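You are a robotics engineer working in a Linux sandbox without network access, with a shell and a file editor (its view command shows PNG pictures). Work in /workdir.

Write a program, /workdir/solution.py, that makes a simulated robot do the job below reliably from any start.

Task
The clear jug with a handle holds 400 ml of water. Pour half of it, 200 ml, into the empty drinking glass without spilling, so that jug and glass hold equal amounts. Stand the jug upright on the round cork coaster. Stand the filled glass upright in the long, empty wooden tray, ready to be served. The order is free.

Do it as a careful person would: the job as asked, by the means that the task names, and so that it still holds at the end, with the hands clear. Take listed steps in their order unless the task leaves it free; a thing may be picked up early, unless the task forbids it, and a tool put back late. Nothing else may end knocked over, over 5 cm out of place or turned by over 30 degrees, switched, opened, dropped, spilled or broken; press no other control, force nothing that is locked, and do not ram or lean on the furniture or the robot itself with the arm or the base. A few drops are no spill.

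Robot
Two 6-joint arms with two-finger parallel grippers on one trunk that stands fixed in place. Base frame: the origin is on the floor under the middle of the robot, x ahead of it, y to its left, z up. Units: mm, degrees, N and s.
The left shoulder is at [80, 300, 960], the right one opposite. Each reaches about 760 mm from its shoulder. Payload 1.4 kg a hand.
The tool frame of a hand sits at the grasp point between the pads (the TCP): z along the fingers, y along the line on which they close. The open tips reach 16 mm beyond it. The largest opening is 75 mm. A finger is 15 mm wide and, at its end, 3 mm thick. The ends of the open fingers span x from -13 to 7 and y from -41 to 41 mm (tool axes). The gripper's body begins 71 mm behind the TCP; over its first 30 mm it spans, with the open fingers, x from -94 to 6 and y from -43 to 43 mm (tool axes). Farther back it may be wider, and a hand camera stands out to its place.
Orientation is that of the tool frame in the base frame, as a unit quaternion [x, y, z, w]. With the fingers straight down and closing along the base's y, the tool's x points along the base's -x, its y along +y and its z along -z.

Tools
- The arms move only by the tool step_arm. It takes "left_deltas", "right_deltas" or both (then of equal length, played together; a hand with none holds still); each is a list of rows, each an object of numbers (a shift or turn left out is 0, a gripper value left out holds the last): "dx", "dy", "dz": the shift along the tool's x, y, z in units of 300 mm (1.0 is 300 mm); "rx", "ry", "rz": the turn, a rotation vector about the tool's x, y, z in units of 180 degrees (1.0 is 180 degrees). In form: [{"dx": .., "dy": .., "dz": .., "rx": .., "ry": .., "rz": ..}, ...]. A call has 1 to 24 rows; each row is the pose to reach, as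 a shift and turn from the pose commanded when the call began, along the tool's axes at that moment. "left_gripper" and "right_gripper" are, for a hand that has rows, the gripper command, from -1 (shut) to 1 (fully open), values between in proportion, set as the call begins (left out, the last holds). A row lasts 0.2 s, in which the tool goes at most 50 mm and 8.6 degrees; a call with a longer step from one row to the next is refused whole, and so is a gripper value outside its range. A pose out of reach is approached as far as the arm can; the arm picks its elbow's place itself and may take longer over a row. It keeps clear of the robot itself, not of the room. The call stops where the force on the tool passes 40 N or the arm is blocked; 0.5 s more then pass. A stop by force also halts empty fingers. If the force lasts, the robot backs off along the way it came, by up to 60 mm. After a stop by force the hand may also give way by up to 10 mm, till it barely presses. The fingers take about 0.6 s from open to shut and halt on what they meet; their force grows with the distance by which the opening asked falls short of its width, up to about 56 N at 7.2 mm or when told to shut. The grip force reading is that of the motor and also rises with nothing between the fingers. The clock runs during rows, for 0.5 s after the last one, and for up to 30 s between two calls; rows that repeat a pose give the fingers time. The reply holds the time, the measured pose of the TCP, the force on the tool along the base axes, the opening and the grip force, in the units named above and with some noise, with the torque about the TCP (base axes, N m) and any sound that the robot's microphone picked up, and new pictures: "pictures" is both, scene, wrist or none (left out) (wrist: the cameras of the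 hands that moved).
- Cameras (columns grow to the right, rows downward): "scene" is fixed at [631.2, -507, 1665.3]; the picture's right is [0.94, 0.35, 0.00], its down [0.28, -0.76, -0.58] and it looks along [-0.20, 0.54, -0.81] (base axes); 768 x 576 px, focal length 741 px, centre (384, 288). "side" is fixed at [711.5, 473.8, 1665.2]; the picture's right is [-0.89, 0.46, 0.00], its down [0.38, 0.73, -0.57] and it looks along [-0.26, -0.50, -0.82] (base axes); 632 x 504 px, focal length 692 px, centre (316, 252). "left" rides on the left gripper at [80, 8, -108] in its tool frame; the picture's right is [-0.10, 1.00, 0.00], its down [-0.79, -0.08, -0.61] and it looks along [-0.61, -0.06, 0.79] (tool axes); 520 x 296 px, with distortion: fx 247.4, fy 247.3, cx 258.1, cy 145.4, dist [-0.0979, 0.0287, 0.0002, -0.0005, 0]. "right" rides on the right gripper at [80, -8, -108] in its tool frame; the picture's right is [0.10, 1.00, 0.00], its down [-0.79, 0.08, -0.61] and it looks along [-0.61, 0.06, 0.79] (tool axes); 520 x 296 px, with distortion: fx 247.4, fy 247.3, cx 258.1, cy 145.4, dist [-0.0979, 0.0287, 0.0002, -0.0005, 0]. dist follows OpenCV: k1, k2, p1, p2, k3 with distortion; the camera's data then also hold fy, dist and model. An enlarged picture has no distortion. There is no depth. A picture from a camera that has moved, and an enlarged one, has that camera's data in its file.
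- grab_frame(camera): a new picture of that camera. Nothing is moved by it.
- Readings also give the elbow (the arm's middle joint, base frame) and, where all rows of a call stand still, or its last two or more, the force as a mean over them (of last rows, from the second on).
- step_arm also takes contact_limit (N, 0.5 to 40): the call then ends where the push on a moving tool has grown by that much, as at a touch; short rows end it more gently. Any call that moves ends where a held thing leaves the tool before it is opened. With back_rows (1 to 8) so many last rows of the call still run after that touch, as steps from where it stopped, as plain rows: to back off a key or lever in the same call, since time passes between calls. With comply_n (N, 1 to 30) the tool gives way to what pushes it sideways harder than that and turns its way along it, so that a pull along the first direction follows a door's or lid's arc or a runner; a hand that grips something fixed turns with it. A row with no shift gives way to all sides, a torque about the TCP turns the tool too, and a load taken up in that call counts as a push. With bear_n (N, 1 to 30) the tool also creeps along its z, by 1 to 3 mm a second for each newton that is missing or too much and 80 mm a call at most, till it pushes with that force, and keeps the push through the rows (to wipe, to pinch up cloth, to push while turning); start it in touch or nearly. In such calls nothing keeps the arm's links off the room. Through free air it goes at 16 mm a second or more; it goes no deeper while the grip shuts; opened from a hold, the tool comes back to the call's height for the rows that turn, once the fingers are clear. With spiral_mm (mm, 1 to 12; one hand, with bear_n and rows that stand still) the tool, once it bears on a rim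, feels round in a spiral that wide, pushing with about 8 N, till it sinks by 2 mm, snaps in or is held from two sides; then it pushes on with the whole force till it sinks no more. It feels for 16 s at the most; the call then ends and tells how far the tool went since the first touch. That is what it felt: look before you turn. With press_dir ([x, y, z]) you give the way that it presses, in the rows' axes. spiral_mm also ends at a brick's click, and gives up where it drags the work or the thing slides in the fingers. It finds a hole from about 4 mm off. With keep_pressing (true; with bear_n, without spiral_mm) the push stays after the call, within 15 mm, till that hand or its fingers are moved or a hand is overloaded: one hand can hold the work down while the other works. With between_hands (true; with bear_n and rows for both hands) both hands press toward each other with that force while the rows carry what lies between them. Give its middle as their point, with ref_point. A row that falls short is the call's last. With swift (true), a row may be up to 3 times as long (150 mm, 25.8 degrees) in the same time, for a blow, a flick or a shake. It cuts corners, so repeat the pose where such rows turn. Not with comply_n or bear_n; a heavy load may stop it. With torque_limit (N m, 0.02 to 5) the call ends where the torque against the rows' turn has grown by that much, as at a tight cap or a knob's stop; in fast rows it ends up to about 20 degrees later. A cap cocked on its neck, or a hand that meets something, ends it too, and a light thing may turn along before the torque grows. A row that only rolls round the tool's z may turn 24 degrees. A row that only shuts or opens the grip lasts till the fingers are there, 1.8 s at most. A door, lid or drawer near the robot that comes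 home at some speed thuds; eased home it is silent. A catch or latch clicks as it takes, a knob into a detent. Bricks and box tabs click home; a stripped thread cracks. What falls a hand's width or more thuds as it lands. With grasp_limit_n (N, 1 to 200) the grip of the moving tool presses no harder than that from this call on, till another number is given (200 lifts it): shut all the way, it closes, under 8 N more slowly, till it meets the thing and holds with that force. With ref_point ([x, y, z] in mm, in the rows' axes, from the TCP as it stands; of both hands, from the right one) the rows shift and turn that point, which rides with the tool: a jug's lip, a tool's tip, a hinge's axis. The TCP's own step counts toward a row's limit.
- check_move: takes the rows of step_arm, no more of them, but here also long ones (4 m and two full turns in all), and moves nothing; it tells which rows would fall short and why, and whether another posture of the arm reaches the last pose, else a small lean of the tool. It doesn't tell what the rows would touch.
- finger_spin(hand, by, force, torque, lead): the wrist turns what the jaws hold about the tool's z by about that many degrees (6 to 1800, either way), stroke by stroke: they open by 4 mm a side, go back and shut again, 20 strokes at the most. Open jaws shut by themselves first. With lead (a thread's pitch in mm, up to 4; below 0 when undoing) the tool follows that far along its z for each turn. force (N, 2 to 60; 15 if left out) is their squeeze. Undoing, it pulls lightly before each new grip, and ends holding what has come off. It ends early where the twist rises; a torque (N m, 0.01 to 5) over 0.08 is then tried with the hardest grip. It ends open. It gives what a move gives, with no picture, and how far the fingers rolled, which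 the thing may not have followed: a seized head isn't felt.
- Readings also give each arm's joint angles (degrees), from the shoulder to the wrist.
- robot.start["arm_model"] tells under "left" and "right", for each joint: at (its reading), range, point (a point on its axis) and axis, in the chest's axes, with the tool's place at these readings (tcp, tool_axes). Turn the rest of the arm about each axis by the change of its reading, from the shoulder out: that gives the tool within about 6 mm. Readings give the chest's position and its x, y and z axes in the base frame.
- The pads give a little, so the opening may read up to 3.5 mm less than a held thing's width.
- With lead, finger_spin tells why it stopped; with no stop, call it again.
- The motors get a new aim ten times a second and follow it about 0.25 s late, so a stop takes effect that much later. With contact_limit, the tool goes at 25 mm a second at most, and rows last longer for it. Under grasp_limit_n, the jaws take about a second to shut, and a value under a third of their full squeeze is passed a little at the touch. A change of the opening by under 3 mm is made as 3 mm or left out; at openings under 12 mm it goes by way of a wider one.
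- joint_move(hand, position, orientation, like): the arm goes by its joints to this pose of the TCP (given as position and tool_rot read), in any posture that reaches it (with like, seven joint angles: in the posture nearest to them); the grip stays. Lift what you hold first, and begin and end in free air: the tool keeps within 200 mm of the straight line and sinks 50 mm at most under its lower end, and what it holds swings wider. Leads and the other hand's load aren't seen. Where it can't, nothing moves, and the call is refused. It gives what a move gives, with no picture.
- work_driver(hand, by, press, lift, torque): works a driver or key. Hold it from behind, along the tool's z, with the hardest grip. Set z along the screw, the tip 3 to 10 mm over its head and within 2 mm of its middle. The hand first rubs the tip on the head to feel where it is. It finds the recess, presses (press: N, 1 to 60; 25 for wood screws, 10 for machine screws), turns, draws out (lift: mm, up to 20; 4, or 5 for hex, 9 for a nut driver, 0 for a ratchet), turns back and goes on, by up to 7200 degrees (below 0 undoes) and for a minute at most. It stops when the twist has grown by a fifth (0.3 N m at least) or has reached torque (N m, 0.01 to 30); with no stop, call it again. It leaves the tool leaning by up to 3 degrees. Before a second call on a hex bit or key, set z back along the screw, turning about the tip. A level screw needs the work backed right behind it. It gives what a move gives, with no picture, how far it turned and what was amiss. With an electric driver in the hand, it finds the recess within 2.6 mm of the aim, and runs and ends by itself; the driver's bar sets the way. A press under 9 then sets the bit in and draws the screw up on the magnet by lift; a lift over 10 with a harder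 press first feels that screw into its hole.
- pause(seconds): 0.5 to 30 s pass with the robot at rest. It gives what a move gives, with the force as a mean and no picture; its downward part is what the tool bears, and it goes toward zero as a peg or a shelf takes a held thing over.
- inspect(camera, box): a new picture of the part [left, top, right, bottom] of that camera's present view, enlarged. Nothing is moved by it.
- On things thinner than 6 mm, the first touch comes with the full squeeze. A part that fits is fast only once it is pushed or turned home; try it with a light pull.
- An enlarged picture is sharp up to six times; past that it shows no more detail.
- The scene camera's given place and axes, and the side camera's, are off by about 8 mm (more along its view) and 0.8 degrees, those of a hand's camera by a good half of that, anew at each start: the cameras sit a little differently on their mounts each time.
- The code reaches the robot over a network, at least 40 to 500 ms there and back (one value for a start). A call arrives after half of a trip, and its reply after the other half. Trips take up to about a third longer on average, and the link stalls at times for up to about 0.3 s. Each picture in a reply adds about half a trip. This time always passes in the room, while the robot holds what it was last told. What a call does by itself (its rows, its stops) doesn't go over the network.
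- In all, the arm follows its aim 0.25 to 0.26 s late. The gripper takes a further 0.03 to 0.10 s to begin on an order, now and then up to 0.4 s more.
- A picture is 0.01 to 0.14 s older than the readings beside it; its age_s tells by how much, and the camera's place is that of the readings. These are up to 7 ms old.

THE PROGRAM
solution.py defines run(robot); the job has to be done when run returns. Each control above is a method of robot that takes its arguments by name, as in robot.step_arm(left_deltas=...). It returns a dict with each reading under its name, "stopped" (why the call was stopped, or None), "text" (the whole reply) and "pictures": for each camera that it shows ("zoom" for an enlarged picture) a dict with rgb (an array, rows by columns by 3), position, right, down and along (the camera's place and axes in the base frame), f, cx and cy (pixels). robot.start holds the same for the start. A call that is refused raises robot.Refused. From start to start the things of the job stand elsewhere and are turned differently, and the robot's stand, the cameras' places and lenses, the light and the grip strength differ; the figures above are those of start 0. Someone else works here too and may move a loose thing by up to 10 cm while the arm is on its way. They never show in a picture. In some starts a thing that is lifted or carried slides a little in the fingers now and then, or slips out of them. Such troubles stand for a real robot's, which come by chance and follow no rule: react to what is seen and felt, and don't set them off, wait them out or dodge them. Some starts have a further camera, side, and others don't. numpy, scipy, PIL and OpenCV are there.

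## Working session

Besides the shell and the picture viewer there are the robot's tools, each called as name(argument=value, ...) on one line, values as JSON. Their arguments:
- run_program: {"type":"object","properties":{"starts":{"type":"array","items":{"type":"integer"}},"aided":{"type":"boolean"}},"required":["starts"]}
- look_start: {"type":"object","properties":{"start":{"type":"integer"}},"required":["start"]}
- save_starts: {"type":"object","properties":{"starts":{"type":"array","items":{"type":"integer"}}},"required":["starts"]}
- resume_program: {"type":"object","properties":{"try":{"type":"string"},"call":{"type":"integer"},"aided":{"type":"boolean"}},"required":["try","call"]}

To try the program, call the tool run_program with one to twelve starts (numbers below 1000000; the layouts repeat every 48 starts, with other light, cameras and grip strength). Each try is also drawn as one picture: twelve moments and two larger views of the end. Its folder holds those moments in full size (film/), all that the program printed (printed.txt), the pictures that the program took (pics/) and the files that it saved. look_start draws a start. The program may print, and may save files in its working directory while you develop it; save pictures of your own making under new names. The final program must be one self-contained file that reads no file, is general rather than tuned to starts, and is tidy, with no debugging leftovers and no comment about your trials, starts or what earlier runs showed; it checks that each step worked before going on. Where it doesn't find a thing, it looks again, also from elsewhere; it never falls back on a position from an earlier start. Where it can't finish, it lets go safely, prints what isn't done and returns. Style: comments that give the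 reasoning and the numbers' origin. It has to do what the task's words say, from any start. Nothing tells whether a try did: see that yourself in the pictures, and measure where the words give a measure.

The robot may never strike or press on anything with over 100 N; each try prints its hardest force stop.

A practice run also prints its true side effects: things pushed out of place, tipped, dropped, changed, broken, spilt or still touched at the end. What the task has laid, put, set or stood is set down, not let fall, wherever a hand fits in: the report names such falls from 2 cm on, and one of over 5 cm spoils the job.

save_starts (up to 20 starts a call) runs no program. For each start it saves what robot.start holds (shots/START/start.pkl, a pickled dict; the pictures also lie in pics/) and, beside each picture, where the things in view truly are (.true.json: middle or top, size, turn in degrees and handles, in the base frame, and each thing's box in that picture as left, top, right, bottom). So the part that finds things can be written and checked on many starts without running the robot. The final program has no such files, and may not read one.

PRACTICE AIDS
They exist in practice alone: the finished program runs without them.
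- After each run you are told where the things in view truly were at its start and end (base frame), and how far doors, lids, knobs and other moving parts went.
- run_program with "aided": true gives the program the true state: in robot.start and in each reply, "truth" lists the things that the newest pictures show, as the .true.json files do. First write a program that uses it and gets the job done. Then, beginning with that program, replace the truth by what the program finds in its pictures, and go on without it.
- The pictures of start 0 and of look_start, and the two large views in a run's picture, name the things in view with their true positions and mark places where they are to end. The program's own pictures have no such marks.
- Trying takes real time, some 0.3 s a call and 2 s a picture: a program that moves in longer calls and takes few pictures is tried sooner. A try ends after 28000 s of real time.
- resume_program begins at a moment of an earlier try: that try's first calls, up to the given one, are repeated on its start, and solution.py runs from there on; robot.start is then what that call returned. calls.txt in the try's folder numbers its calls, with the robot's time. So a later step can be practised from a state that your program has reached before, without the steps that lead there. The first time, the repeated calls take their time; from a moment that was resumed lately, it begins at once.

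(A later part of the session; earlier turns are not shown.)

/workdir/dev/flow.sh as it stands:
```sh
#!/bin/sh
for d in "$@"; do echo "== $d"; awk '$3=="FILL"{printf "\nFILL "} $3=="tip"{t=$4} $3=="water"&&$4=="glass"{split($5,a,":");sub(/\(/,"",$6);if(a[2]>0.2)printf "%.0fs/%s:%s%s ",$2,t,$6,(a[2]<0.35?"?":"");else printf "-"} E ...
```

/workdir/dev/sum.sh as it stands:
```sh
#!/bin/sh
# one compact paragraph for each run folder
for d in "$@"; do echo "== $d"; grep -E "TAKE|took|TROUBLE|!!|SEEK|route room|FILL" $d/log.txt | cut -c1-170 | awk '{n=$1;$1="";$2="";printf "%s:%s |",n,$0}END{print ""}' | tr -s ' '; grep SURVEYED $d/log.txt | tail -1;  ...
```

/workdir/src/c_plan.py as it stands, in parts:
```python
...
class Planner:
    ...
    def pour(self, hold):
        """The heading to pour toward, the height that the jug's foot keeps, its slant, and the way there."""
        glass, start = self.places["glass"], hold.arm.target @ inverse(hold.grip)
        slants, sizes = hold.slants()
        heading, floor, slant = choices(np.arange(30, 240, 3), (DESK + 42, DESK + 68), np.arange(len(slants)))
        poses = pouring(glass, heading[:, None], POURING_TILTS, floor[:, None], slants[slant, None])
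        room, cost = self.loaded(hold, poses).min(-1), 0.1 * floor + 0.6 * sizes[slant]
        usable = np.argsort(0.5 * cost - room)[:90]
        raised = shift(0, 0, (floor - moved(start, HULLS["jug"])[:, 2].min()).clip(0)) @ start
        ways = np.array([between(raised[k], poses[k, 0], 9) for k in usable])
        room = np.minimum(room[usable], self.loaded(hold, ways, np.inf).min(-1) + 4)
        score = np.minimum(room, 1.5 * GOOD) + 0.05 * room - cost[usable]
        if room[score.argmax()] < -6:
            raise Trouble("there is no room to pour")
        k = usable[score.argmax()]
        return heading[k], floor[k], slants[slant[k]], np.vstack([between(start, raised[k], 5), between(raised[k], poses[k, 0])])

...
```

```bash
cd /workdir; sed -i 's/choices(np.arange(30, 240, 3), (DESK/choices(np.arange(0, 360, 3), (DESK/' src/c_plan.py; dev/mk.sh dev/trace.py; cat dev/mocks.sh; (cd dev; python off.py > off.out 2>&1 &) ; dev/mocks.sh "5" "19" "26" 2>&1 | tail -20; sleep 100; cut -c1-170 dev/off.out
```

```text
1714 solution.py
#!/bin/bash
cd /workdir; for e in "$@"; do (echo "$e: $(python dev/mock.py $e 2>&1 | tail -14 | sed 's/mock: //;s/released/rel/;s/height/h/' | tr '\n' '|' | tr -s ' ')") & if [ $(jobs -r | wc -l) -ge 2 ]; then wait -n; fi; done; wait
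19:  rel jug h -1 t 155 call 149 tilt 0| rel glass h -4 t 238 call 210 tilt 0|Done: the glass holds 207 ml.|end: calls 218 t 253 cpu 85 water 201 spill 0 jug off 7 glass [ 35. -23.] /tmp/mock10891|
5:  rel jug h -7 t 81 call 54 tilt 1| rel jug h -5 t 155 call 104 tilt 0| rel jug h -4 t 322 call 262 tilt 1| rel glass h -4 t 399 call 317 tilt 0|Done: the glass holds 208 ml.|end: calls 325 t 414 cpu 139 water 202 spill 0 jug off 9 glass [-12. 24.] /tmp/mock10880|
26:  rel jug h -3 t 82 call 56 tilt 0| rel jug h -2 t 226 call 200 tilt 0| rel glass h -3 t 302 call 261 tilt 0|Done: the glass holds 206 ml.|end: calls 269 t 316 cpu 73 water 204 spill 0 jug off 7 glass [-6. 7.] /tmp/mock10911|
0 h-499 [p45 r35 lift26 sw-80] h23 pour 87 42 t0 r15 w0.99/1.00 a30 back r23 lift42 sw70 serve l p35 r20 lift62 sw20 [-12   0] pk50,-50 routes [8, 9, 19] t8
1 h14 pour 99 68 t0 r15 w1.00/1.00 a30 back r23 lift42 sw70 serve l p42 r22 lift62 sw0 [0 0] pk50,-50 routes [8, 27, 27] t4
2 h-350 [p45 r28 lift26 sw-60] h23 pour 90 42 t0 r17 w1.00/1.00 a30 back r16 lift42 sw70 serve l p35 r21 lift62 sw10 [24  0] pk50,-50 routes [8, 14, 19] t9
3 h-194 [p45 r26 lift26 sw170] h22 pour 72 42 t0 r14 w0.98/0.99 a40 back r21 lift42 sw80 serve r p26 r11 lift62 sw10 [60  0] pk50,-50 routes [8, 12, 15] t10
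4 h-770 [p45 r30 lift26 sw-80] h23 pour 81 42 t0 r15 w0.99/1.00 a30 back r23 lift42 sw70 serve l p30 r19 lift62 sw30 [48  0] pk50,-50 routes [8, 8, 14] t6
5 h-471 [p52 r26 lift26 sw140] h-48 [p45 r24 lift26 sw50] h18 pour 90 42 t0 r17 w1.00/1.00 a30 back r11 lift42 sw80 serve l p35 r22 lift62 sw0 [0 0] pk50,-50 routes [8, 1
6 h-555 [p45 r33 lift26 sw-120] h23 pour 87 42 t0 r15 w1.00/1.00 a30 back r23 lift42 sw60 serve r p30 r21 lift62 sw-30 [0 0] pk50,-50 routes [8, 19, 23] t8
7 h-377 [p45 r15 lift26 sw160] h20 pour 102 42 t0 r17 w0.99/1.00 a20 back r18 lift42 sw60 serve l p42 r19 lift62 sw0 [12  0] pk50,-50 routes [7, 8, 15] t8
8 h-202 [p45 r26 lift26 sw140] h23 pour 99 42 t0 r17 w0.99/1.00 a-14 back r23 lift42 sw30 serve l p42 r20 lift62 sw0 [12  0] pk50,-50 routes [8, 18, 19] t9
9 h17 pour 108 42 t0 r16 w0.99/1.00 a-14 back r12 lift42 sw40 serve r p35 r22 lift62 sw-30 [0 0] pk75,-125 routes [8, 15, 15] t5
10 h-681 [p52 r31 lift26 sw-110] h23 pour 99 42 t0 r16 w1.00/1.00 a30 back r23 lift42 sw40 serve l p23 r12 lift62 sw-20 [  0 -12] pk50,-50 routes [2, 8, 18] t9
11 h-169 [p52 r28 lift26 sw-60] h22 pour 84 42 t0 r15 w0.99/1.00 a30 back r19 lift42 sw50 serve r p26 r15 lift62 sw0 [72  0] pk50,-50 routes [8, 17, 18] t11
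12 h-83 [p45 r24 lift26 sw-30] h18 pour 183 42 t0 r11 w1.00/1.00 a-24 back r15 lift42 sw-50 serve l p35 r22 lift62 sw0 [-36   0] pk50,-50 routes [8, 19, 24] t10
13 h-572 [p45 r31 lift26 sw120] h18 pour 90 42 t0 r16 w1.00/1.00 a30 back r23 lift42 sw-20 serve l p26 r20 lift62 sw30 [-24   0] pk50,-50 routes [5, 12, 19] t7
14 h-2 [p45 r27 lift26 sw30] h23 pour 84 42 t0 r13 w0.99/1.00 a30 back r23 lift42 sw50 serve r p30 r17 lift62 sw10 [12  0] pk50,-50 routes [8, 18, 19] t7
15 h-70 [p52 r33 lift26 sw-10] h23 pour 96 42 t0 r15 w1.00/1.00 a30 back r23 lift42 sw-20 serve l p42 r22 lift62 sw0 [12  0] pk50,-50 routes [8, 15, 17] t9
16 h-336 [p45 r28 lift26 sw-60] h18 pour 87 42 t0 r12 w0.99/1.00 a30 back r19 lift42 sw70 serve l p35 r20 lift62 sw10 [12  0] pk50,-50 routes [8, 14, 19] t8
17 h-648 [p45 r18 lift26 sw-110] h19 pour 87 42 t0 r15 w0.99/1.00 a30 back r23 lift42 sw60 serve l p35 r22 lift62 sw10 [0 0] pk50,-50 routes [8, 11, 14] t4
18 h4 [p52 r27 lift26 sw70] h23 pour 87 42 t0 r16 w0.99/1.00 a30 back r18 lift42 sw80 serve r p35 r22 lift62 sw10 [0 0] pk50,-50 routes [8, 18, 28] t6
19 h17 pour 102 42 t0 r16 w1.00/1.00 a20 back r22 lift42 sw40 serve l p35 r21 lift62 sw40 [48  0] pk50,-50 routes [8, 16, 22] t3
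20 h4 [p45 r27 lift26 sw40] h23 pour 108 42 t0 r17 w0.99/1.00 a-14 back r16 lift42 sw40 serve l p42 r22 lift62 sw30 [0 0] pk50,-50 routes [8, 16, 16] t5
21 h17 pour 87 42 t0 r15 w0.99/1.00 a30 back r23 lift42 sw70 serve l p30 r22 lift62 sw40 [0 0] pk50,-50 routes [8, 16, 28] t3
22 h-390 [p35 r19 lift26 sw150] h16 pour 102 42 t0 r16 w0.99/1.00 a-14 back r21 lift42 sw40 serve l p35 r19 lift62 sw50 [24  0] pk50,-50 routes [8, 12, 12] t4
23 h-49 [p52 r24 lift26 sw110] h23 pour 99 42 t0 r10 w1.00/1.00 a30 back r16 lift42 sw30 serve l p42 r19 lift62 sw0 [0 0] pk50,-50 routes [8, 17, 17] t5
24 h-31 [p52 r22 lift26 sw130] h17 pour 93 42 t0 r12 w1.00/1.00 a30 back r13 lift42 sw50 serve l p35 r22 lift62 sw0 [0 0] pk50,-50 routes [8, 14, 18] t6
25 h-617 [p52 r17 lift26 sw-130] h20 pour 81 42 t0 r15 w0.99/1.00 a30 back r23 lift42 sw60 serve r p20 r13 lift62 sw10 [0 0] pk50,-50 routes [8, 10, 14] t4
26 h-492 [p45 r20 lift26 sw-150] h16 pour 93 42 t0 r17 w1.00/1.00 a30 back r17 lift42 sw50 serve r p26 r17 lift62 sw-10 [0 0] pk50,-50 routes [8, 12, 15] t5
27 h-52 [p45 r29 lift26 sw150] h23 pour 96 42 t0 r16 w1.00/1.00 a30 back r16 lift42 sw60 serve l p42 r22 lift62 sw0 [0 0] pk50,-50 routes [8, 19, 21] t5
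28 h-55 [p60 r26 lift26 sw130] h21 pour 75 42 t0 r15 w0.99/0.99 a40 back r22 lift42 sw70 serve l p23 r13 lift62 sw-20 [-72   0] pk50,-50 routes [8, 10, 18] t5
29 h-145 [p45 r29 lift26 sw150] h18 pour 93 42 t0 r15 w1.00/1.00 a30 back r19 lift42 sw70 serve l p35 r22 lift62 sw30 [0 0] pk50,-50 routes [8, 15, 19] t6
30 h17 pour 87 68 t0 r15 w0.99/1.00 a30 back r21 lift42 sw70 serve r p50 r22 lift62 sw0 [0 0] pk50,-50 routes [8, 23, 27] t3
31 h10 pour 78 42 t0 r15 w0.99/1.00 a30 back r17 lift42 sw60 serve r p35 r21 lift62 sw0 [0 0] pk50,-50 routes [8, 22, 28] t3
32 h15 pour 96 42 t0 r17 w0.99/1.00 a30 back r14 lift42 sw60 serve l p42 r22 lift62 sw10 [0 0] pk50,-50 routes [8, 23, 28] t3
33 h16 pour 93 42 t0 r15 w0.99/1.00 a30 back r23 lift42 sw60 serve l p35 r17 lift62 sw-10 [0 0] pk50,-50 routes [8, 14, 28] t3
34 h-311 [p52 r27 lift26 sw-30] h21 pour 84 42 t0 r16 w0.99/1.00 a30 back r21 lift42 sw70 serve l p35 r21 lift62 sw0 [0 0] pk50,-50 routes [8, 15, 17] t4
35 h0 [p45 r27 lift26 sw20] h23 pour 99 42 t0 r15 w1.00/1.00 a30 back r23 lift42 sw30 serve l p42 r22 lift62 sw0 [0 0] pk50,-50 routes [8, 17, 18] t4
```

run_program(starts=[5,19,26,13,15,17,21,29,31,33,34,35], aided=true)

```text
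start 5: the program ran to its end; ended at 460 s after 360 calls; force stops 0; side effects: none; picture: runs/048_start5/film.png
truly, at the start (base frame, mm): water jug middle [567.0, -125.0, 834.0], turned 143.0 degrees; tumbler middle [437.0, 26.0, 796.0], turned 142.0 degrees; coaster top [300.0, -153.0, 756.0], turned -99.0 degrees; string tray top [678.0, 58.0, 754.0], turned -5.0 degrees; practice notebook middle [420.0, 350.0, 758.0], turned -84.0 degrees; pencil middle [390.0, 465.0, 756.0], turned 7.0 degrees; coaster middle [300.0, -153.0, 753.0], turned -99.0 degrees; computer mouse middle [680.0, 295.0, 771.0], turned -80.0 degrees; desk lamp arm middle [627.0, 355.0, 1181.0], turned to 0.1 degrees (shut -25.0, open 30.0); mahogany ukulele middle [427.0, 770.0, 789.0], turned -26.0 degrees; string tray middle [678.0, 58.0, 770.0], turned -5.0 degrees; desk pad middle [544.0, 654.0, 751.0], turned -90.0 degrees; keyboard middle [705.0, 565.0, 765.0], turned -86.0 degrees
truly, at the end (base frame, mm): water jug middle [320.0, -154.0, 840.0], turned -18.0 degrees; tumbler middle [668.0, 76.0, 800.0], turned 137.0 degrees; coaster top [300.0, -153.0, 756.0], turned -99.0 degrees; string tray top [678.0, 58.0, 754.0], turned -5.0 degrees; mahogany ukulele middle [427.0, 770.0, 789.0], turned -26.0 degrees; pencil middle [390.0, 465.0, 756.0], turned 7.0 degrees; practice notebook middle [420.0, 350.0, 758.0], turned -84.0 degrees; mahogany ukulele g string middle [416.0, 784.0, 818.0], slid to 0.0 (shut 0.0, open 3.0); mahogany ukulele c string middle [426.0, 779.0, 818.0], slid to 0.0 (shut 0.0, open 3.0); mahogany ukulele e string middle [436.0, 774.0, 818.0], slid to 0.0 (shut 0.0, open 3.0); mahogany ukulele a string middle [446.0, 769.0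, 818.0], slid to 0.0 (shut 0.0, open 3.0); desk pad middle [544.0, 654.0, 751.0], turned -90.0 degrees; felt pick middle [301.0, 871.0, 754.0], turned -90.0 degrees; desk lamp arm middle [627.0, 355.0, 1181.0], turned to 0.1 degrees (shut -25.0, open 30.0)
truly, parts that move: desk lamp arm turns from -25 (shut) to 30 (open) degrees: 0.1 at the start, 0.1 to 0.1 on the way, 0.1 at the end; mahogany ukulele g string slides from 0 (shut) to 3 (open) mm: 0 at the start, 0 to 0 on the way, 0 at the end; mahogany ukulele c string slides from 0 (shut) to 3 (open) mm: 0 at the start, 0 to 0 on the way, 0 at the end; mahogany ukulele e string slides from 0 (shut) to 3 (open) mm: 0 at the start, 0 to 0 on the way, 0 at the end; mahogany ukulele a string slides from 0 (shut) to 3 (open) mm: 0 at the start, 0 to 0 on the way, 0 at the end; desk lamp button slides from 0 (shut) to 3 (open) mm: -0 at the start, -0 to -0 on the way, -0 at the end
Done: the glass holds 198 ml.

start 19: the program ran to its end; ended at 417 s after 323 calls; force stops 0; side effects: none; picture: runs/048_start19/film.png
truly, at the start (base frame, mm): water jug middle [520.0, -145.0, 834.0], turned -39.0 degrees; tumbler middle [357.0, 136.0, 796.0], turned -133.0 degrees; coaster top [351.0, -177.0, 756.0], turned 110.0 degrees; string tray top [719.0, 33.0, 754.0], turned 177.0 degrees; practice notebook middle [470.0, 300.0, 758.0], turned -84.0 degrees; pencil middle [440.0, 415.0, 756.0], turned 7.0 degrees; coaster middle [351.0, -177.0, 753.0], turned 110.0 degrees; mahogany ukulele middle [477.0, 720.0, 789.0], turned -26.0 degrees; computer mouse middle [730.0, 245.0, 771.0], turned -80.0 degrees; desk pad middle [594.0, 604.0, 751.0], turned -90.0 degrees; desk lamp arm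 middle [677.0, 305.0, 1181.0], turned to 0.1 degrees (shut -25.0, open 30.0); string tray middle [719.0, 33.0, 770.0], turned 177.0 degrees; keyboard middle [755.0, 515.0, 765.0], turned -86.0 degrees
truly, at the end (base frame, mm): water jug middle [368.0, -181.0, 840.0], turned -36.0 degrees; tumbler middle [673.0, 49.0, 800.0], turned -68.0 degrees; coaster top [351.0, -177.0, 756.0], turned 110.0 degrees; string tray top [719.0, 33.0, 754.0], turned 177.0 degrees; mahogany ukulele middle [477.0, 720.0, 789.0], turned -26.0 degrees; pencil middle [440.0, 415.0, 756.0], turned 7.0 degrees; mahogany ukulele g string middle [466.0, 734.0, 818.0], slid to 0.0 (shut 0.0, open 3.0); mahogany ukulele c string middle [476.0, 729.0, 818.0], slid to 0.0 (shut 0.0, open 3.0); mahogany ukulele e string middle [486.0, 724.0, 818.0], slid to 0.0 (shut 0.0, open 3.0); mahogany ukulele a string middle [496.0, 719.0, 818.0], slid to 0.0 (shut 0.0, open 3.0); felt pick middle [351.0, 821.0, 754.0], turned -90.0 degrees; practice notebook middle [470.0, 300.0, 758.0], turned -84.0 degrees
truly, parts that move: desk lamp arm turns from -25 (shut) to 30 (open) degrees: 0.1 at the start, 0.1 to 0.1 on the way, 0.1 at the end; mahogany ukulele g string slides from 0 (shut) to 3 (open) mm: 0 at the start, 0 to 0 on the way, 0 at the end; mahogany ukulele c string slides from 0 (shut) to 3 (open) mm: 0 at the start, 0 to 0 on the way, 0 at the end; mahogany ukulele e string slides from 0 (shut) to 3 (open) mm: 0 at the start, 0 to 0 on the way, 0 at the end; mahogany ukulele a string slides from 0 (shut) to 3 (open) mm: 0 at the start, 0 to 0 on the way, 0 at the end; desk lamp button slides from 0 (shut) to 3 (open) mm: -0 at the start, -0 to -0 on the way, -0 at the end
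Trouble: the left arm stopped: stopped in row 10 (left hand): the held thing left the tool; the commanded pose is now the measured one.
Trouble: the left arm stopped: stopped in row 10 (left hand): the held thing left the tool; the commanded pose is now the measured one.
Done: the glass holds 207 ml.

start 26: the program ran to its end; ended at 560 s after 365 calls; force stops 0; side effects: none; picture: runs/048_start26/film.png
truly, at the start (base frame, mm): water jug middle [549.0, -175.0, 834.0], turned 116.0 degrees; tumbler middle [425.0, 66.0, 796.0], turned -164.0 degrees; coaster top [380.0, -228.0, 756.0], turned 165.0 degrees; string tray top [738.0, -111.0, 754.0], turned 108.0 degrees; pencil middle [440.0, 365.0, 756.0], turned 7.0 degrees; coaster middle [380.0, -228.0, 753.0], turned 165.0 degrees; practice notebook middle [470.0, 250.0, 758.0], turned -84.0 degrees; mahogany ukulele middle [477.0, 670.0, 789.0], turned -26.0 degrees; desk pad middle [594.0, 554.0, 751.0], turned -90.0 degrees; computer mouse middle [730.0, 195.0, 771.0], turned -80.0 degrees; mahogany ukulele a string middle [496.0, 669.0, 818.0], slid to 0.0 (shut 0.0, open 3.0); string tray middle [738.0, -111.0, 770.0], turned 108.0 degrees; desk lamp arm middle [677.0, 255.0, 1181.0], turned to 0.1 degrees (shut -25.0, open 30.0); keyboard middle [755.0, 465.0, 765.0], turned -86.0 degrees
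truly, at the end (base frame, mm): water jug middle [397.0, -244.0, 840.0], turned -38.0 degrees; tumbler middle [743.0, -113.0, 800.0], turned -169.0 degrees; string tray top [738.0, -111.0, 754.0], turned 108.0 degrees; mahogany ukulele middle [477.0, 670.0, 789.0], turned -26.0 degrees; mahogany ukulele a string middle [496.0, 669.0, 818.0], slid to 0.0 (shut 0.0, open 3.0); pencil middle [440.0, 365.0, 756.0], turned 7.0 degrees; coaster middle [380.0, -228.0, 753.0], turned 166.0 degrees; practice notebook middle [470.0, 250.0, 758.0], turned -84.0 degrees
truly, parts that move: mahogany ukulele a string slides from 0 (shut) to 3 (open) mm: 0 at the start, 0 to 0 on the way, 0 at the end; desk lamp arm turns from -25 (shut) to 30 (open) degrees: 0.1 at the start, 0.1 to 0.1 on the way, 0.1 at the end; mahogany ukulele g string slides from 0 (shut) to 3 (open) mm: 0 at the start, 0 to 0 on the way, 0 at the end; mahogany ukulele c string slides from 0 (shut) to 3 (open) mm: 0 at the start, 0 to 0 on the way, 0 at the end; mahogany ukulele e string slides from 0 (shut) to 3 (open) mm: 0 at the start, 0 to 0 on the way, 0 at the end; desk lamp button slides from 0 (shut) to 3 (open) mm: -0 at the start, -0 to -0 on the way, -0 at the end
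Done: the glass holds 199 ml.

start 13: the program ran to its end; ended at 437 s after 323 calls; force stops 0; side effects: none; picture: runs/048_start13/film.png
truly, at the start (base frame, mm): water jug middle [606.0, -171.0, 834.0], turned 129.0 degrees; tumbler middle [449.0, 45.0, 796.0], turned 18.0 degrees; coaster top [452.0, -99.0, 756.0], turned -82.0 degrees; string tray top [742.0, 140.0, 754.0], turned 14.0 degrees; practice notebook middle [520.0, 350.0, 758.0], turned -84.0 degrees; pencil middle [490.0, 465.0, 756.0], turned 7.0 degrees; coaster middle [452.0, -99.0, 753.0], turned -82.0 degrees; computer mouse middle [780.0, 295.0, 771.0], turned -80.0 degrees; mahogany ukulele middle [527.0, 770.0, 789.0], turned -26.0 degrees; string tray middle [742.0, 140.0, 770.0], turned 14.0 degrees; desk lamp arm middle [727.0, 355.0, 1181.0], turned to 0.1 degrees (shut -25.0, open 30.0)
truly, at the end (base frame, mm): water jug middle [453.0, -109.0, 840.0], turned -98.0 degrees; tumbler middle [690.0, 137.0, 800.0], turned 113.0 degrees; coaster top [452.0, -99.0, 756.0], turned -82.0 degrees; string tray top [742.0, 140.0, 754.0], turned 14.0 degrees; pencil middle [490.0, 465.0, 756.0], turned 7.0 degrees; mahogany ukulele middle [527.0, 770.0, 789.0], turned -26.0 degrees; practice notebook middle [520.0, 350.0, 758.0], turned -84.0 degrees; mahogany ukulele g string middle [516.0, 784.0, 818.0], slid to 0.0 (shut 0.0, open 3.0); mahogany ukulele c string middle [526.0, 779.0, 818.0], slid to 0.0 (shut 0.0, open 3.0); mahogany ukulele e string middle [536.0, 774.0, 818.0], slid to 0.0 (shut 0.0, open 3.0); mahogany ukulele a string middle [546.0, 769.0, 818.0], slid to 0.0 (shut 0.0, open 3.0)
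truly, parts that move: desk lamp arm turns from -25 (shut) to 30 (open) degrees: 0.1 at the start, 0.1 to 0.1 on the way, 0.1 at the end; mahogany ukulele g string slides from 0 (shut) to 3 (open) mm: 0 at the start, 0 to 0 on the way, 0 at the end; mahogany ukulele c string slides from 0 (shut) to 3 (open) mm: 0 at the start, 0 to 0 on the way, 0 at the end; mahogany ukulele e string slides from 0 (shut) to 3 (open) mm: 0 at the start, 0 to 0 on the way, 0 at the end; mahogany ukulele a string slides from 0 (shut) to 3 (open) mm: 0 at the start, 0 to 0 on the way, 0 at the end; desk lamp button slides from 0 (shut) to 3 (open) mm: -0 at the start, -0 to -0 on the way, -0 at the end
Trouble: the left arm stopped: stopped (left hand): the held thing left the tool; the commanded pose is now the measured one.
Done: the glass holds 209 ml.

start 15: the program ran to its end; ended at 402 s after 345 calls; force stops 0; side effects: none; picture: runs/048_start15/film.png
truly, at the start (base frame, mm): water jug middle [618.0, -124.0, 834.0], turned -9.0 degrees; tumbler middle [409.0, 125.0, 796.0], turned -145.0 degrees; coaster top [447.0, -76.0, 756.0], turned 67.0 degrees; string tray top [672.0, 70.0, 754.0], turned 177.0 degrees; practice notebook middle [470.0, 400.0, 758.0], turned -84.0 degrees; pencil middle [440.0, 515.0, 756.0], turned 7.0 degrees; coaster middle [447.0, -76.0, 753.0], turned 67.0 degrees; computer mouse middle [730.0, 345.0, 771.0], turned -80.0 degrees; string tray middle [672.0, 70.0, 770.0], turned 177.0 degrees; desk lamp arm middle [677.0, 405.0, 1181.0], turned to 0.1 degrees (shut -25.0, open 30.0); mahogany ukulele middle [477.0, 820.0, 789.0], turned -26.0 degrees
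truly, at the end (base frame, mm): water jug middle [442.0, -90.0, 840.0], turned -106.0 degrees; tumbler middle [674.0, 74.0, 800.0], turned -148.0 degrees; coaster top [447.0, -76.0, 756.0], turned 67.0 degrees; pencil middle [440.0, 515.0, 756.0], turned 7.0 degrees; mahogany ukulele middle [477.0, 820.0, 789.0], turned -26.0 degrees; practice notebook middle [470.0, 400.0, 758.0], turned -84.0 degrees; mahogany ukulele g string middle [466.0, 834.0, 818.0], slid to 0.0 (shut 0.0, open 3.0); mahogany ukulele c string middle [476.0, 829.0, 818.0], slid to 0.0 (shut 0.0, open 3.0); mahogany ukulele e string middle [486.0, 824.0, 818.0], slid to 0.0 (shut 0.0, open 3.0); mahogany ukulele a string middle [496.0, 819.0, 818.0], slid to 0.0 (shut 0.0, open 3.0)
truly, parts that move: desk lamp arm turns from -25 (shut) to 30 (open) degrees: 0.1 at the start, 0.1 to 0.1 on the way, 0.1 at the end; mahogany ukulele g string slides from 0 (shut) to 3 (open) mm: 0 at the start, 0 to 0 on the way, 0 at the end; mahogany ukulele c string slides from 0 (shut) to 3 (open) mm: 0 at the start, 0 to 0 on the way, 0 at the end; mahogany ukulele e string slides from 0 (shut) to 3 (open) mm: 0 at the start, 0 to 0 on the way, 0 at the end; mahogany ukulele a string slides from 0 (shut) to 3 (open) mm: 0 at the start, 0 to 0 on the way, 0 at the end; desk lamp button slides from 0 (shut) to 3 (open) mm: -0 at the start, -0 to -0 on the way, -0 at the end
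Done: the glass holds 202 ml.

start 17: the program ran to its end; ended at 463 s after 445 calls; force stops 0; side effects: none; picture: runs/048_start17/film.png
truly, at the start (base frame, mm): water jug middle [607.0, -222.0, 834.0], turned 95.0 degrees; tumbler middle [472.0, 74.0, 796.0], turned 171.0 degrees; coaster top [392.0, -106.0, 756.0], turned -113.0 degrees; string tray top [691.0, 91.0, 754.0], turned 1.0 degrees; practice notebook middle [470.0, 300.0, 758.0], turned -84.0 degrees; pencil middle [440.0, 415.0, 756.0], turned 7.0 degrees; coaster middle [392.0, -106.0, 753.0], turned -113.0 degrees; mahogany ukulele middle [477.0, 720.0, 789.0], turned -26.0 degrees; computer mouse middle [730.0, 245.0, 771.0], turned -80.0 degrees; string tray middle [691.0, 91.0, 770.0], turned 1.0 degrees; desk pad middle [594.0, 604.0, 751.0], turned -90.0 degrees; desk lamp arm middle [677.0, 305.0, 1181.0], turned to 0.1 degrees (shut -25.0, open 30.0); mahogany ukulele a string middle [496.0, 719.0, 818.0], slid to 0.0 (shut 0.0, open 3.0); keyboard middle [755.0, 515.0, 765.0], turned -86.0 degrees; mahogany ukulele e string middle [486.0, 724.0, 818.0], slid to 0.0 (shut 0.0, open 3.0); mahogany ukulele c string middle [476.0, 729.0, 818.0], slid to 0.0 (shut 0.0, open 3.0)
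truly, at the end (base frame, mm): water jug middle [403.0, -125.0, 840.0], turned -73.0 degrees; tumbler middle [689.0, 77.0, 800.0], turned 173.0 degrees; coaster top [394.0, -107.0, 756.0], turned -111.0 degrees; string tray top [691.0, 91.0, 754.0], turned 1.0 degrees; mahogany ukulele middle [477.0, 720.0, 789.0], turned -26.0 degrees; pencil middle [440.0, 415.0, 756.0], turned 7.0 degrees; mahogany ukulele g string middle [466.0, 734.0, 818.0], slid to 0.0 (shut 0.0, open 3.0); mahogany ukulele c string middle [476.0, 729.0, 818.0], slid to 0.0 (shut 0.0, open 3.0); mahogany ukulele e string middle [486.0, 724.0, 818.0], slid to 0.0 (shut 0.0, open 3.0); mahogany ukulele a string middle [496.0, 719.0, 818.0], slid to 0.0 (shut 0.0, open 3.0); practice notebook middle [470.0, 300.0, 758.0], turned -84.0 degrees; felt pick middle [351.0, 821.0, 754.0], turned -90.0 degrees; desk pad middle [594.0, 604.0, 751.0], turned -90.0 degrees
truly, parts that move: desk lamp arm turns from -25 (shut) to 30 (open) degrees: 0.1 at the start, 0.1 to 0.1 on the way, 0.1 at the end; mahogany ukulele a string slides from 0 (shut) to 3 (open) mm: 0 at the start, 0 to 0 on the way, 0 at the end; mahogany ukulele e string slides from 0 (shut) to 3 (open) mm: 0 at the start, 0 to 0 on the way, 0 at the end; mahogany ukulele c string slides from 0 (shut) to 3 (open) mm: 0 at the start, 0 to 0 on the way, 0 at the end; mahogany ukulele g string slides from 0 (shut) to 3 (open) mm: 0 at the start, 0 to 0 on the way, 0 at the end; desk lamp button slides from 0 (shut) to 3 (open) mm: -0 at the start, -0 to -0 on the way, -0 at the end
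Trouble: the jug has turned in the fingers.
Done: the glass holds 198 ml.

start 21: the program ran to its end; ended at 271 s after 268 calls; force stops 0; side effects: none; picture: runs/048_start21/film.png
truly, at the start (base frame, mm): water jug middle [634.0, -239.0, 834.0], turned -41.0 degrees; tumbler middle [485.0, 48.0, 796.0], turned -31.0 degrees; coaster top [360.0, -93.0, 756.0], turned -166.0 degrees; string tray top [685.0, 33.0, 754.0], turned 56.0 degrees; practice notebook middle [470.0, 300.0, 758.0], turned -84.0 degrees; pencil middle [440.0, 415.0, 756.0], turned 7.0 degrees; coaster middle [360.0, -93.0, 753.0], turned -166.0 degrees; mahogany ukulele middle [477.0, 720.0, 789.0], turned -26.0 degrees; computer mouse middle [730.0, 245.0, 771.0], turned -80.0 degrees; desk pad middle [594.0, 604.0, 751.0], turned -90.0 degrees; desk lamp arm middle [677.0, 305.0, 1181.0], turned to 0.1 degrees (shut -25.0, open 30.0); string tray middle [685.0, 33.0, 770.0], turned 56.0 degrees; mahogany ukulele a string middle [496.0, 719.0, 818.0], slid to 0.0 (shut 0.0, open 3.0); mahogany ukulele e string middle [486.0, 724.0, 818.0], slid to 0.0 (shut 0.0, open 3.0); keyboard middle [755.0, 515.0, 765.0], turned -86.0 degrees; mahogany ukulele c string middle [476.0, 729.0, 818.0], slid to 0.0 (shut 0.0, open 3.0)
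truly, at the end (base frame, mm): water jug middle [384.0, -94.0, 840.0], turned -3.0 degrees; tumbler middle [681.0, 34.0, 800.0], turned -55.0 degrees; coaster top [360.0, -93.0, 756.0], turned -166.0 degrees; string tray top [685.0, 33.0, 754.0], turned 56.0 degrees; mahogany ukulele middle [477.0, 720.0, 789.0], turned -26.0 degrees; pencil middle [440.0, 415.0, 756.0], turned 7.0 degrees; mahogany ukulele g string middle [466.0, 734.0, 818.0], slid to 0.0 (shut 0.0, open 3.0); mahogany ukulele c string middle [476.0, 729.0, 818.0], slid to 0.0 (shut 0.0, open 3.0); mahogany ukulele e string middle [486.0, 724.0, 818.0], slid to 0.0 (shut 0.0, open 3.0); mahogany ukulele a string middle [496.0, 719.0, 818.0], slid to 0.0 (shut 0.0, open 3.0); practice notebook middle [470.0, 300.0, 758.0], turned -84.0 degrees; felt pick middle [351.0, 821.0, 754.0], turned -90.0 degrees; desk pad middle [594.0, 604.0, 751.0], turned -90.0 degrees
truly, parts that move: desk lamp arm turns from -25 (shut) to 30 (open) degrees: 0.1 at the start, 0.1 to 0.1 on the way, 0.1 at the end; mahogany ukulele a string slides from 0 (shut) to 3 (open) mm: 0 at the start, 0 to 0 on the way, 0 at the end; mahogany ukulele e string slides from 0 (shut) to 3 (open) mm: 0 at the start, 0 to 0 on the way, 0 at the end; mahogany ukulele c string slides from 0 (shut) to 3 (open) mm: 0 at the start, 0 to 0 on the way, 0 at the end; mahogany ukulele g string slides from 0 (shut) to 3 (open) mm: 0 at the start, 0 to 0 on the way, 0 at the end; desk lamp button slides from 0 (shut) to 3 (open) mm: -0 at the start, -0 to -0 on the way, -0 at the end
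Done: the glass holds 208 ml.

start 29: the program ran to its end; ended at 378 s after 294 calls; force stops 0; side effects: none; picture: runs/048_start29/film.png
truly, at the start (base frame, mm): water jug middle [465.0, -79.0, 834.0], turned -178.0 degrees; tumbler middle [448.0, 106.0, 796.0], turned 117.0 degrees; coaster top [310.0, -100.0, 756.0], turned -77.0 degrees; string tray top [687.0, 135.0, 754.0], turned -131.0 degrees; practice notebook middle [420.0, 450.0, 758.0], turned -84.0 degrees; coaster middle [310.0, -100.0, 753.0], turned -77.0 degrees; pencil middle [390.0, 565.0, 756.0], turned 7.0 degrees; computer mouse middle [680.0, 395.0, 771.0], turned -80.0 degrees; string tray middle [687.0, 135.0, 770.0], turned -131.0 degrees; desk lamp arm middle [627.0, 455.0, 1181.0], turned to 0.1 degrees (shut -25.0, open 30.0)
truly, at the end (base frame, mm): water jug middle [334.0, -89.0, 840.0], turned 2.0 degrees; tumbler middle [687.0, 138.0, 800.0], turned 136.0 degrees; coaster top [310.0, -100.0, 756.0], turned -76.0 degrees; string tray top [687.0, 135.0, 754.0], turned -131.0 degrees; pencil middle [390.0, 565.0, 756.0], turned 7.0 degrees; practice notebook middle [420.0, 450.0, 758.0], turned -84.0 degrees; mahogany ukulele middle [427.0, 870.0, 789.0], turned -26.0 degrees; desk lamp arm middle [627.0, 455.0, 1181.0], turned to 0.1 degrees (shut -25.0, open 30.0)
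truly, parts that move: desk lamp arm turns from -25 (shut) to 30 (open) degrees: 0.1 at the start, 0.1 to 0.1 on the way, 0.1 at the end; mahogany ukulele e string slides from 0 (shut) to 3 (open) mm: 0 at the start, 0 to 0 on the way, 0 at the end; mahogany ukulele c string slides from 0 (shut) to 3 (open) mm: 0 at the start, 0 to 0 on the way, 0 at the end; mahogany ukulele g string slides from 0 (shut) to 3 (open) mm: 0 at the start, 0 to 0 on the way, 0 at the end; desk lamp button slides from 0 (shut) to 3 (open) mm: -0 at the start, -0 to -0 on the way, -0 at the end
Trouble: the right arm stopped: stopped (right hand): the held thing left the tool; the commanded pose is now the measured one.
Done: the glass holds 199 ml.

start 31: the program ran to its end; ended at 283 s after 235 calls; force stops 0; side effects: none; picture: runs/048_start31/film.png
truly, at the start (base frame, mm): water jug middle [538.0, -275.0, 834.0], turned -80.0 degrees; tumbler middle [534.0, -16.0, 796.0], turned 57.0 degrees; coaster top [359.0, -227.0, 756.0], turned 55.0 degrees; string tray top [714.0, -139.0, 754.0], turned -100.0 degrees; pencil middle [440.0, 365.0, 756.0], turned 7.0 degrees; practice notebook middle [470.0, 250.0, 758.0], turned -84.0 degrees; mahogany ukulele middle [477.0, 670.0, 789.0], turned -26.0 degrees; desk pad middle [594.0, 554.0, 751.0], turned -90.0 degrees; computer mouse middle [730.0, 195.0, 771.0], turned -80.0 degrees; coaster middle [359.0, -227.0, 753.0], turned 55.0 degrees; mahogany ukulele a string middle [496.0, 669.0, 818.0], slid to 0.0 (shut 0.0, open 3.0); mahogany ukulele e string middle [486.0, 674.0, 818.0], slid to 0.0 (shut 0.0, open 3.0); mahogany ukulele c string middle [476.0, 679.0, 818.0], slid to 0.0 (shut 0.0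, open 3.0); mahogany ukulele g string middle [466.0, 684.0, 818.0], slid to 0.0 (shut 0.0, open 3.0); desk lamp arm middle [677.0, 255.0, 1181.0], turned to 0.1 degrees (shut -25.0, open 30.0); keyboard middle [755.0, 465.0, 765.0], turned -86.0 degrees
truly, at the end (base frame, mm): water jug middle [377.0, -237.0, 840.0], turned -36.0 degrees; tumbler middle [714.0, -138.0, 800.0], turned 69.0 degrees; coaster top [359.0, -227.0, 756.0], turned 55.0 degrees; string tray top [714.0, -139.0, 754.0], turned -100.0 degrees; mahogany ukulele middle [477.0, 670.0, 789.0], turned -26.0 degrees; mahogany ukulele g string middle [466.0, 684.0, 818.0], slid to 0.0 (shut 0.0, open 3.0); mahogany ukulele c string middle [476.0, 679.0, 818.0], slid to 0.0 (shut 0.0, open 3.0); mahogany ukulele e string middle [486.0, 674.0, 818.0], slid to 0.0 (shut 0.0, open 3.0); mahogany ukulele a string middle [496.0, 669.0, 818.0], slid to 0.0 (shut 0.0, open 3.0); pencil middle [440.0, 365.0, 756.0], turned 7.0 degrees; felt pick middle [351.0, 771.0, 754.0], turned -90.0 degrees; coaster middle [359.0, -227.0, 753.0], turned 55.0 degrees; peach-dot string sleeve middle [438.0, 802.0, 752.0], its own corners [[384.0, 843.0, 752.0], [399.0, 746.0, 752.0], [494.0, 760.0, 752.0], [477.0, 860.0, 752.0]], 100% lying open; torn plain string sleeve middle [398.0, 831.0, 752.0], its own corners [[346.0, 866.0, 752.0], [358.0, 783.0, 752.0], [440.0, 779.0, 752.0], [443.0, 886.0, 752.0]], 100% lying open
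truly, parts that move: mahogany ukulele a string slides from 0 (shut) to 3 (open) mm: 0 at the start, 0 to 0 on the way, 0 at the end; mahogany ukulele e string slides from 0 (shut) to 3 (open) mm: 0 at the start, 0 to 0 on the way, 0 at the end; mahogany ukulele c string slides from 0 (shut) to 3 (open) mm: 0 at the start, 0 to 0 on the way, 0 at the end; mahogany ukulele g string slides from 0 (shut) to 3 (open) mm: 0 at the start, 0 to 0 on the way, 0 at the end; desk lamp arm turns from -25 (shut) to 30 (open) degrees: 0.1 at the start, 0.1 to 0.1 on the way, 0.1 at the end; top desk drawer unit drawer slides from 0 (shut) to 455 (open) mm: 0 at the start, 0 to 0 on the way, 0 at the end; desk lamp button slides from 0 (shut) to 3 (open) mm: -0 at the start, -0 to -0 on the way, -0 at the end
Done: the glass holds 205 ml.

start 33: the program ran to its end; ended at 241 s after 252 calls; force stops 0; side effects: none; picture: runs/048_start33/film.png
truly, at the start (base frame, mm): water jug middle [587.0, -237.0, 834.0], turned -142.0 degrees; tumbler middle [435.0, 112.0, 796.0], turned -167.0 degrees; coaster top [359.0, -91.0, 756.0], turned -48.0 degrees; string tray top [686.0, 40.0, 754.0], turned 64.0 degrees; practice notebook middle [420.0, 300.0, 758.0], turned -84.0 degrees; pencil middle [390.0, 415.0, 756.0], turned 7.0 degrees; coaster middle [359.0, -91.0, 753.0], turned -48.0 degrees; computer mouse middle [680.0, 245.0, 771.0], turned -80.0 degrees; mahogany ukulele middle [427.0, 720.0, 789.0], turned -26.0 degrees; desk pad middle [544.0, 604.0, 751.0], turned -90.0 degrees; desk lamp arm middle [627.0, 305.0, 1181.0], turned to 0.1 degrees (shut -25.0, open 30.0); keyboard middle [705.0, 515.0, 765.0], turned -86.0 degrees; string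 tray middle [686.0, 40.0, 770.0], turned 64.0 degrees
truly, at the end (base frame, mm): water jug middle [376.0, -92.0, 840.0], turned -14.0 degrees; tumbler middle [685.0, 36.0, 800.0], turned -110.0 degrees; coaster top [359.0, -91.0, 756.0], turned -48.0 degrees; string tray top [686.0, 40.0, 754.0], turned 64.0 degrees; mahogany ukulele middle [427.0, 720.0, 789.0], turned -26.0 degrees; pencil middle [390.0, 415.0, 756.0], turned 7.0 degrees; mahogany ukulele c string middle [426.0, 729.0, 818.0], slid to 0.0 (shut 0.0, open 3.0); practice notebook middle [420.0, 300.0, 758.0], turned -84.0 degrees; desk pad middle [544.0, 604.0, 751.0], turned -90.0 degrees
truly, parts that move: desk lamp arm turns from -25 (shut) to 30 (open) degrees: 0.1 at the start, 0.1 to 0.1 on the way, 0.1 at the end; mahogany ukulele c string slides from 0 (shut) to 3 (open) mm: 0 at the start, 0 to 0 on the way, 0 at the end; desk lamp button slides from 0 (shut) to 3 (open) mm: -0 at the start, -0 to -0 on the way, -0 at the end
Done: the glass holds 198 ml.

start 34: the program ran to its end; ended at 420 s after 281 calls; force stops 0; side effects: none; picture: runs/048_start34/film.png
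truly, at the start (base frame, mm): water jug middle [627.0, -147.0, 834.0], turned 5.0 degrees; tumbler middle [461.0, -2.0, 796.0], turned -9.0 degrees; coaster top [420.0, -152.0, 756.0], turned 175.0 degrees; string tray top [675.0, 38.0, 754.0], turned -31.0 degrees; practice notebook middle [470.0, 300.0, 758.0], turned -84.0 degrees; pencil middle [440.0, 415.0, 756.0], turned 7.0 degrees; coaster middle [420.0, -152.0, 753.0], turned 175.0 degrees; mahogany ukulele middle [477.0, 720.0, 789.0], turned -26.0 degrees; computer mouse middle [730.0, 245.0, 771.0], turned -80.0 degrees; desk pad middle [594.0, 604.0, 751.0], turned -90.0 degrees; string tray middle [675.0, 38.0, 770.0], turned -31.0 degrees; desk lamp arm middle [677.0, 305.0, 1181.0], turned to 0.1 degrees (shut -25.0, open 30.0); mahogany ukulele a string middle [496.0, 719.0, 818.0], slid to 0.0 (shut 0.0, open 3.0); mahogany ukulele e string middle [486.0, 724.0, 818.0], slid to 0.0 (shut 0.0, open 3.0); keyboard middle [755.0, 515.0, 765.0], turned -86.0 degrees; mahogany ukulele c string middle [476.0, 729.0, 818.0], slid to 0.0 (shut 0.0, open 3.0)
truly, at the end (base frame, mm): water jug middle [411.0, -164.0, 840.0], turned -117.0 degrees; tumbler middle [678.0, 46.0, 800.0], turned -9.0 degrees; coaster top [421.0, -152.0, 756.0], turned 176.0 degrees; string tray top [675.0, 38.0, 754.0], turned -31.0 degrees; mahogany ukulele middle [477.0, 720.0, 789.0], turned -26.0 degrees; pencil middle [440.0, 415.0, 756.0], turned 7.0 degrees; mahogany ukulele g string middle [466.0, 734.0, 818.0], slid to 0.0 (shut 0.0, open 3.0); mahogany ukulele c string middle [476.0, 729.0, 818.0], slid to 0.0 (shut 0.0, open 3.0); mahogany ukulele e string middle [486.0, 724.0, 818.0], slid to 0.0 (shut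 0.0, open 3.0); mahogany ukulele a string middle [496.0, 719.0, 818.0], slid to 0.0 (shut 0.0, open 3.0); felt pick middle [351.0, 821.0, 754.0], turned -90.0 degrees; practice notebook middle [470.0, 300.0, 758.0], turned -84.0 degrees; desk pad middle [594.0, 604.0, 751.0], turned -90.0 degrees
truly, parts that move: desk lamp arm turns from -25 (shut) to 30 (open) degrees: 0.1 at the start, 0.1 to 0.1 on the way, 0.1 at the end; mahogany ukulele a string slides from 0 (shut) to 3 (open) mm: 0 at the start, 0 to 0 on the way, 0 at the end; mahogany ukulele e string slides from 0 (shut) to 3 (open) mm: 0 at the start, 0 to 0 on the way, 0 at the end; mahogany ukulele c string slides from 0 (shut) to 3 (open) mm: 0 at the start, 0 to 0 on the way, 0 at the end; mahogany ukulele g string slides from 0 (shut) to 3 (open) mm: 0 at the start, 0 to 0 on the way, 0 at the end; desk lamp button slides from 0 (shut) to 3 (open) mm: -0 at the start, -0 to -0 on the way, -0 at the end
Done: the glass holds 203 ml.

start 35: the program ran to its end; ended at 503 s after 342 calls; force stops 0; side effects: none; picture: runs/048_start35/film.png
truly, at the start (base frame, mm): water jug middle [628.0, -180.0, 834.0], turned -65.0 degrees; tumbler middle [388.0, 160.0, 796.0], turned -22.0 degrees; coaster top [436.0, -191.0, 756.0], turned -150.0 degrees; string tray top [631.0, 14.0, 754.0], turned -13.0 degrees; practice notebook middle [420.0, 350.0, 758.0], turned -84.0 degrees; coaster middle [436.0, -191.0, 753.0], turned -150.0 degrees; pencil middle [390.0, 465.0, 756.0], turned 7.0 degrees; computer mouse middle [680.0, 295.0, 771.0], turned -80.0 degrees; desk lamp arm middle [627.0, 355.0, 1181.0], turned to 0.1 degrees (shut -25.0, open 30.0); string tray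 middle [631.0, 14.0, 770.0], turned -13.0 degrees; mahogany ukulele middle [427.0, 770.0, 789.0], turned -26.0 degrees; desk pad middle [544.0, 654.0, 751.0], turned -90.0 degrees; keyboard middle [705.0, 565.0, 765.0], turned -86.0 degrees
truly, at the end (base frame, mm): water jug middle [465.0, -201.0, 840.0], turned -28.0 degrees; tumbler middle [628.0, 27.0, 800.0], turned -25.0 degrees; coaster top [438.0, -191.0, 756.0], turned -150.0 degrees; string tray top [631.0, 14.0, 754.0], turned -13.0 degrees; pencil middle [390.0, 465.0, 756.0], turned 7.0 degrees; mahogany ukulele middle [427.0, 770.0, 789.0], turned -26.0 degrees; practice notebook middle [420.0, 350.0, 758.0], turned -84.0 degrees; mahogany ukulele g string middle [416.0, 784.0, 818.0], slid to 0.0 (shut 0.0, open 3.0); mahogany ukulele c string middle [426.0, 779.0, 818.0], slid to 0.0 (shut 0.0, open 3.0); mahogany ukulele e string middle [436.0, 774.0, 818.0], slid to 0.0 (shut 0.0, open 3.0); desk pad middle [544.0, 654.0, 751.0], turned -90.0 degrees; thick old black string middle [377.0, 828.0, 753.0]; felt pick middle [301.0, 871.0, 754.0], turned -90.0 degrees; desk lamp arm middle [627.0, 355.0, 1181.0], turned to 0.1 degrees (shut -25.0, open 30.0)
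truly, parts that move: desk lamp arm turns from -25 (shut) to 30 (open) degrees: 0.1 at the start, 0.1 to 0.1 on the way, 0.1 at the end; mahogany ukulele c string slides from 0 (shut) to 3 (open) mm: 0 at the start, 0 to 0 on the way, 0 at the end; mahogany ukulele g string slides from 0 (shut) to 3 (open) mm: 0 at the start, 0 to 0 on the way, 0 at the end; mahogany ukulele e string slides from 0 (shut) to 3 (open) mm: 0 at the start, 0 to 0 on the way, 0 at the end; desk lamp button slides from 0 (shut) to 3 (open) mm: -0 at the start, -0 to -0 on the way, -0 at the end
Done: the glass holds 204 ml.
```

```bash
cd /workdir; dev/sum.sh runs/048_* | cut -c1-420; dev/flow.sh runs/048_start5 runs/048_start19 runs/048_start13 runs/048_start21; grep -h -c WIDE runs/048_*/log.txt | tr '\n' ' '; grep -h -c swing runs/048_*/log.txt | tr '\n' ' '
```

```text
== runs/048_start13
20: TAKE jug right pitch 45 |35: took 6.0 |83: TAKE jug right handle |98: took 15.4 |117: FILL 87 |233: TAKE glass left pitch 30 |247: !! STOP eft hand): the held thing left the tool |249: TROUBLE the left arm stopped: stopped (left hand): the held thing le |265: TAKE glass left pitch 26 |278: took 6.5 |
323 429.4 SURVEYED off goal 9 0 fills [405. 422.] poured 209
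== runs/048_start15
19: TAKE jug right pitch 52 |33: took 6.1 |76: TAKE jug right handle |92: took 15.3 |114: FILL 93 |270: TAKE glass left pitch 42 |287: took 5.9 |
345 394.2 SURVEYED off goal 3 0 fills [404. 407.] poured 202
== runs/048_start17
18: TAKE jug right pitch 45 |36: took 6.4 |98: TAKE jug right handle |111: took 14.5 |131: TROUBLE the jug has turned in the fingers |178: TAKE jug right pitch 45 |190: took 7.8 |226: TAKE jug right handle |227: route room 5 |241: took 15.1 |267: FILL 87 |393: TAKE glass left pitch 35 |409: took 7.0 |
445 458.7 SURVEYED off goal 10 0 fills [392. 402. 408. 398.] poured 198
== runs/048_start19
19: TAKE jug right handle |32: took 15.1 |55: FILL 102 |180: TAKE glass left pitch 35 |195: !! STOP row 10 (left hand): the held thing left the tool |197: TROUBLE the left arm stopped: stopped in row 10 (left hand): the hel |216: TAKE glass left pitch 35 |231: !! STOP row 10 (left hand): the held thing left the tool |233: TROUBLE the left arm stopped: stopped in row 10 (left hand): the hel |252: TAKE glass left pitch
323 408.3 SURVEYED off goal 7 0 fills [394.] poured 207
== runs/048_start21
21: TAKE jug right handle |39: took 14.5 |73: FILL 81 |201: TAKE glass left pitch 35 |217: took 7.0 |
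268 265.6 SURVEYED off goal 8 0 fills [395.] poured 208
== runs/048_start26
16: TAKE jug right pitch 70 |29: took 4.8 |70: TAKE jug right pitch 45 |84: took 6.5 |121: TAKE jug right handle |138: took 13.3 |163: FILL 93 |281: TAKE glass right pitch 26 |299: took 7.1 |
365 550.2 SURVEYED off goal 7 0 fills [388. 407. 404.] poured 199
== runs/048_start29
16: TAKE jug right pitch 45 |26: took 7.0 |33: !! STOP ight hand): the held thing left the tool |35: TROUBLE the right arm stopped: stopped (right hand): the held thing |48: TAKE jug right pitch 45 |58: took 6.6 |97: TAKE jug right handle |108: took 15.0 |134: FILL 90 |245: TAKE glass left pitch 35 |258: took 7.0 |
294 372.9 SURVEYED off goal 13 0 fills [405. 401. 394.] poured 199
== runs/048_start31
16: TAKE jug right handle |34: took 15.3 |54: FILL 75 |178: TAKE glass right pitch 35 |195: took 6.8 |
235 277.4 SURVEYED off goal 8 0 fills [402.] poured 205
== runs/048_start33
17: TAKE jug right handle |33: took 14.2 |63: FILL 93 |190: TAKE glass left pitch 30 |204: took 7.0 |
252 235.3 SURVEYED off goal 4 0 fills [414.] poured 198
== runs/048_start34
16: TAKE jug right pitch 52 |33: took 4.3 |76: TAKE jug right handle |91: took 15.1 |113: FILL 81 |221: TAKE glass left pitch 35 |239: took 6.2 |
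281 412.1 SURVEYED off goal 5 0 fills [382. 407.] poured 203
== runs/048_start35
17: TAKE jug right pitch 45 |36: took 9.0 |87: TAKE jug right handle |103: took 13.8 |133: FILL 90 |269: TAKE glass left pitch 42 |285: took 6.1 |
342 493.3 SURVEYED off goal 13 0 fills [404. 417.] poured 204
== runs/048_start5
18: TAKE jug right pitch 52 |31: took 6.0 |78: TAKE jug right pitch 52 |95: took 6.0 |138: TAKE jug right handle |153: took 12.2 |186: FILL 90 |304: TAKE glass left pitch 35 |318: took 6.5 |
360 455.6 SURVEYED off goal 8 0 fills [401. 410. 410.] poured 198
== runs/048_start5

FILL -------284s/64.4:7? 286s/65.5:24 288s/66.6:45 290s/67.7:63 292s/68.8:75 295s/69.9:95 297s/71.0:115 299s/72.1:132 301s/73.2:151 303s/74.0:171 305s/74.3:182? 307s/74.6:189? 310s/75.0:201? 315s/67.0:198 
== runs/048_start19

FILL -------105s/64.4:7? 107s/65.5:21 109s/66.6:41 112s/67.7:59 114s/68.8:72 116s/69.9:89 118s/71.0:115 121s/72.1:133 123s/73.2:151 125s/74.0:157? 127s/75.0:178? 130s/75.2:188 132s/75.4:197? 134s/75.6:200 136s/75.8:208? 142s/67.8:207 
== runs/048_start13

FILL -------199s/64.4:10 202s/65.5:27 204s/66.6:48 207s/67.7:63 210s/68.8:80 212s/69.9:98 215s/71.0:108 217s/72.1:130? 220s/73.2:150 222s/74.0:164 225s/74.7:176? 227s/75.2:189? 230s/75.5:197 232s/75.6:207? 238s/67.6:209 
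== runs/048_start21

FILL -------102s/64.4:9? 104s/65.5:22 105s/66.6:38 107s/67.7:55 109s/68.8:76 110s/69.9:89 112s/71.0:110 114s/72.1:129 116s/73.2:145 117s/74.0:161 119s/74.5:173 121s/74.9:180? 122s/75.4:190? 124s/75.5:197 126s/75.6:207? 131s/67.6:208 
0 0 3 0 0 0 0 0 0 0 0 0 45 27 66 25 44 47 22 39 38 31 30 30 
```

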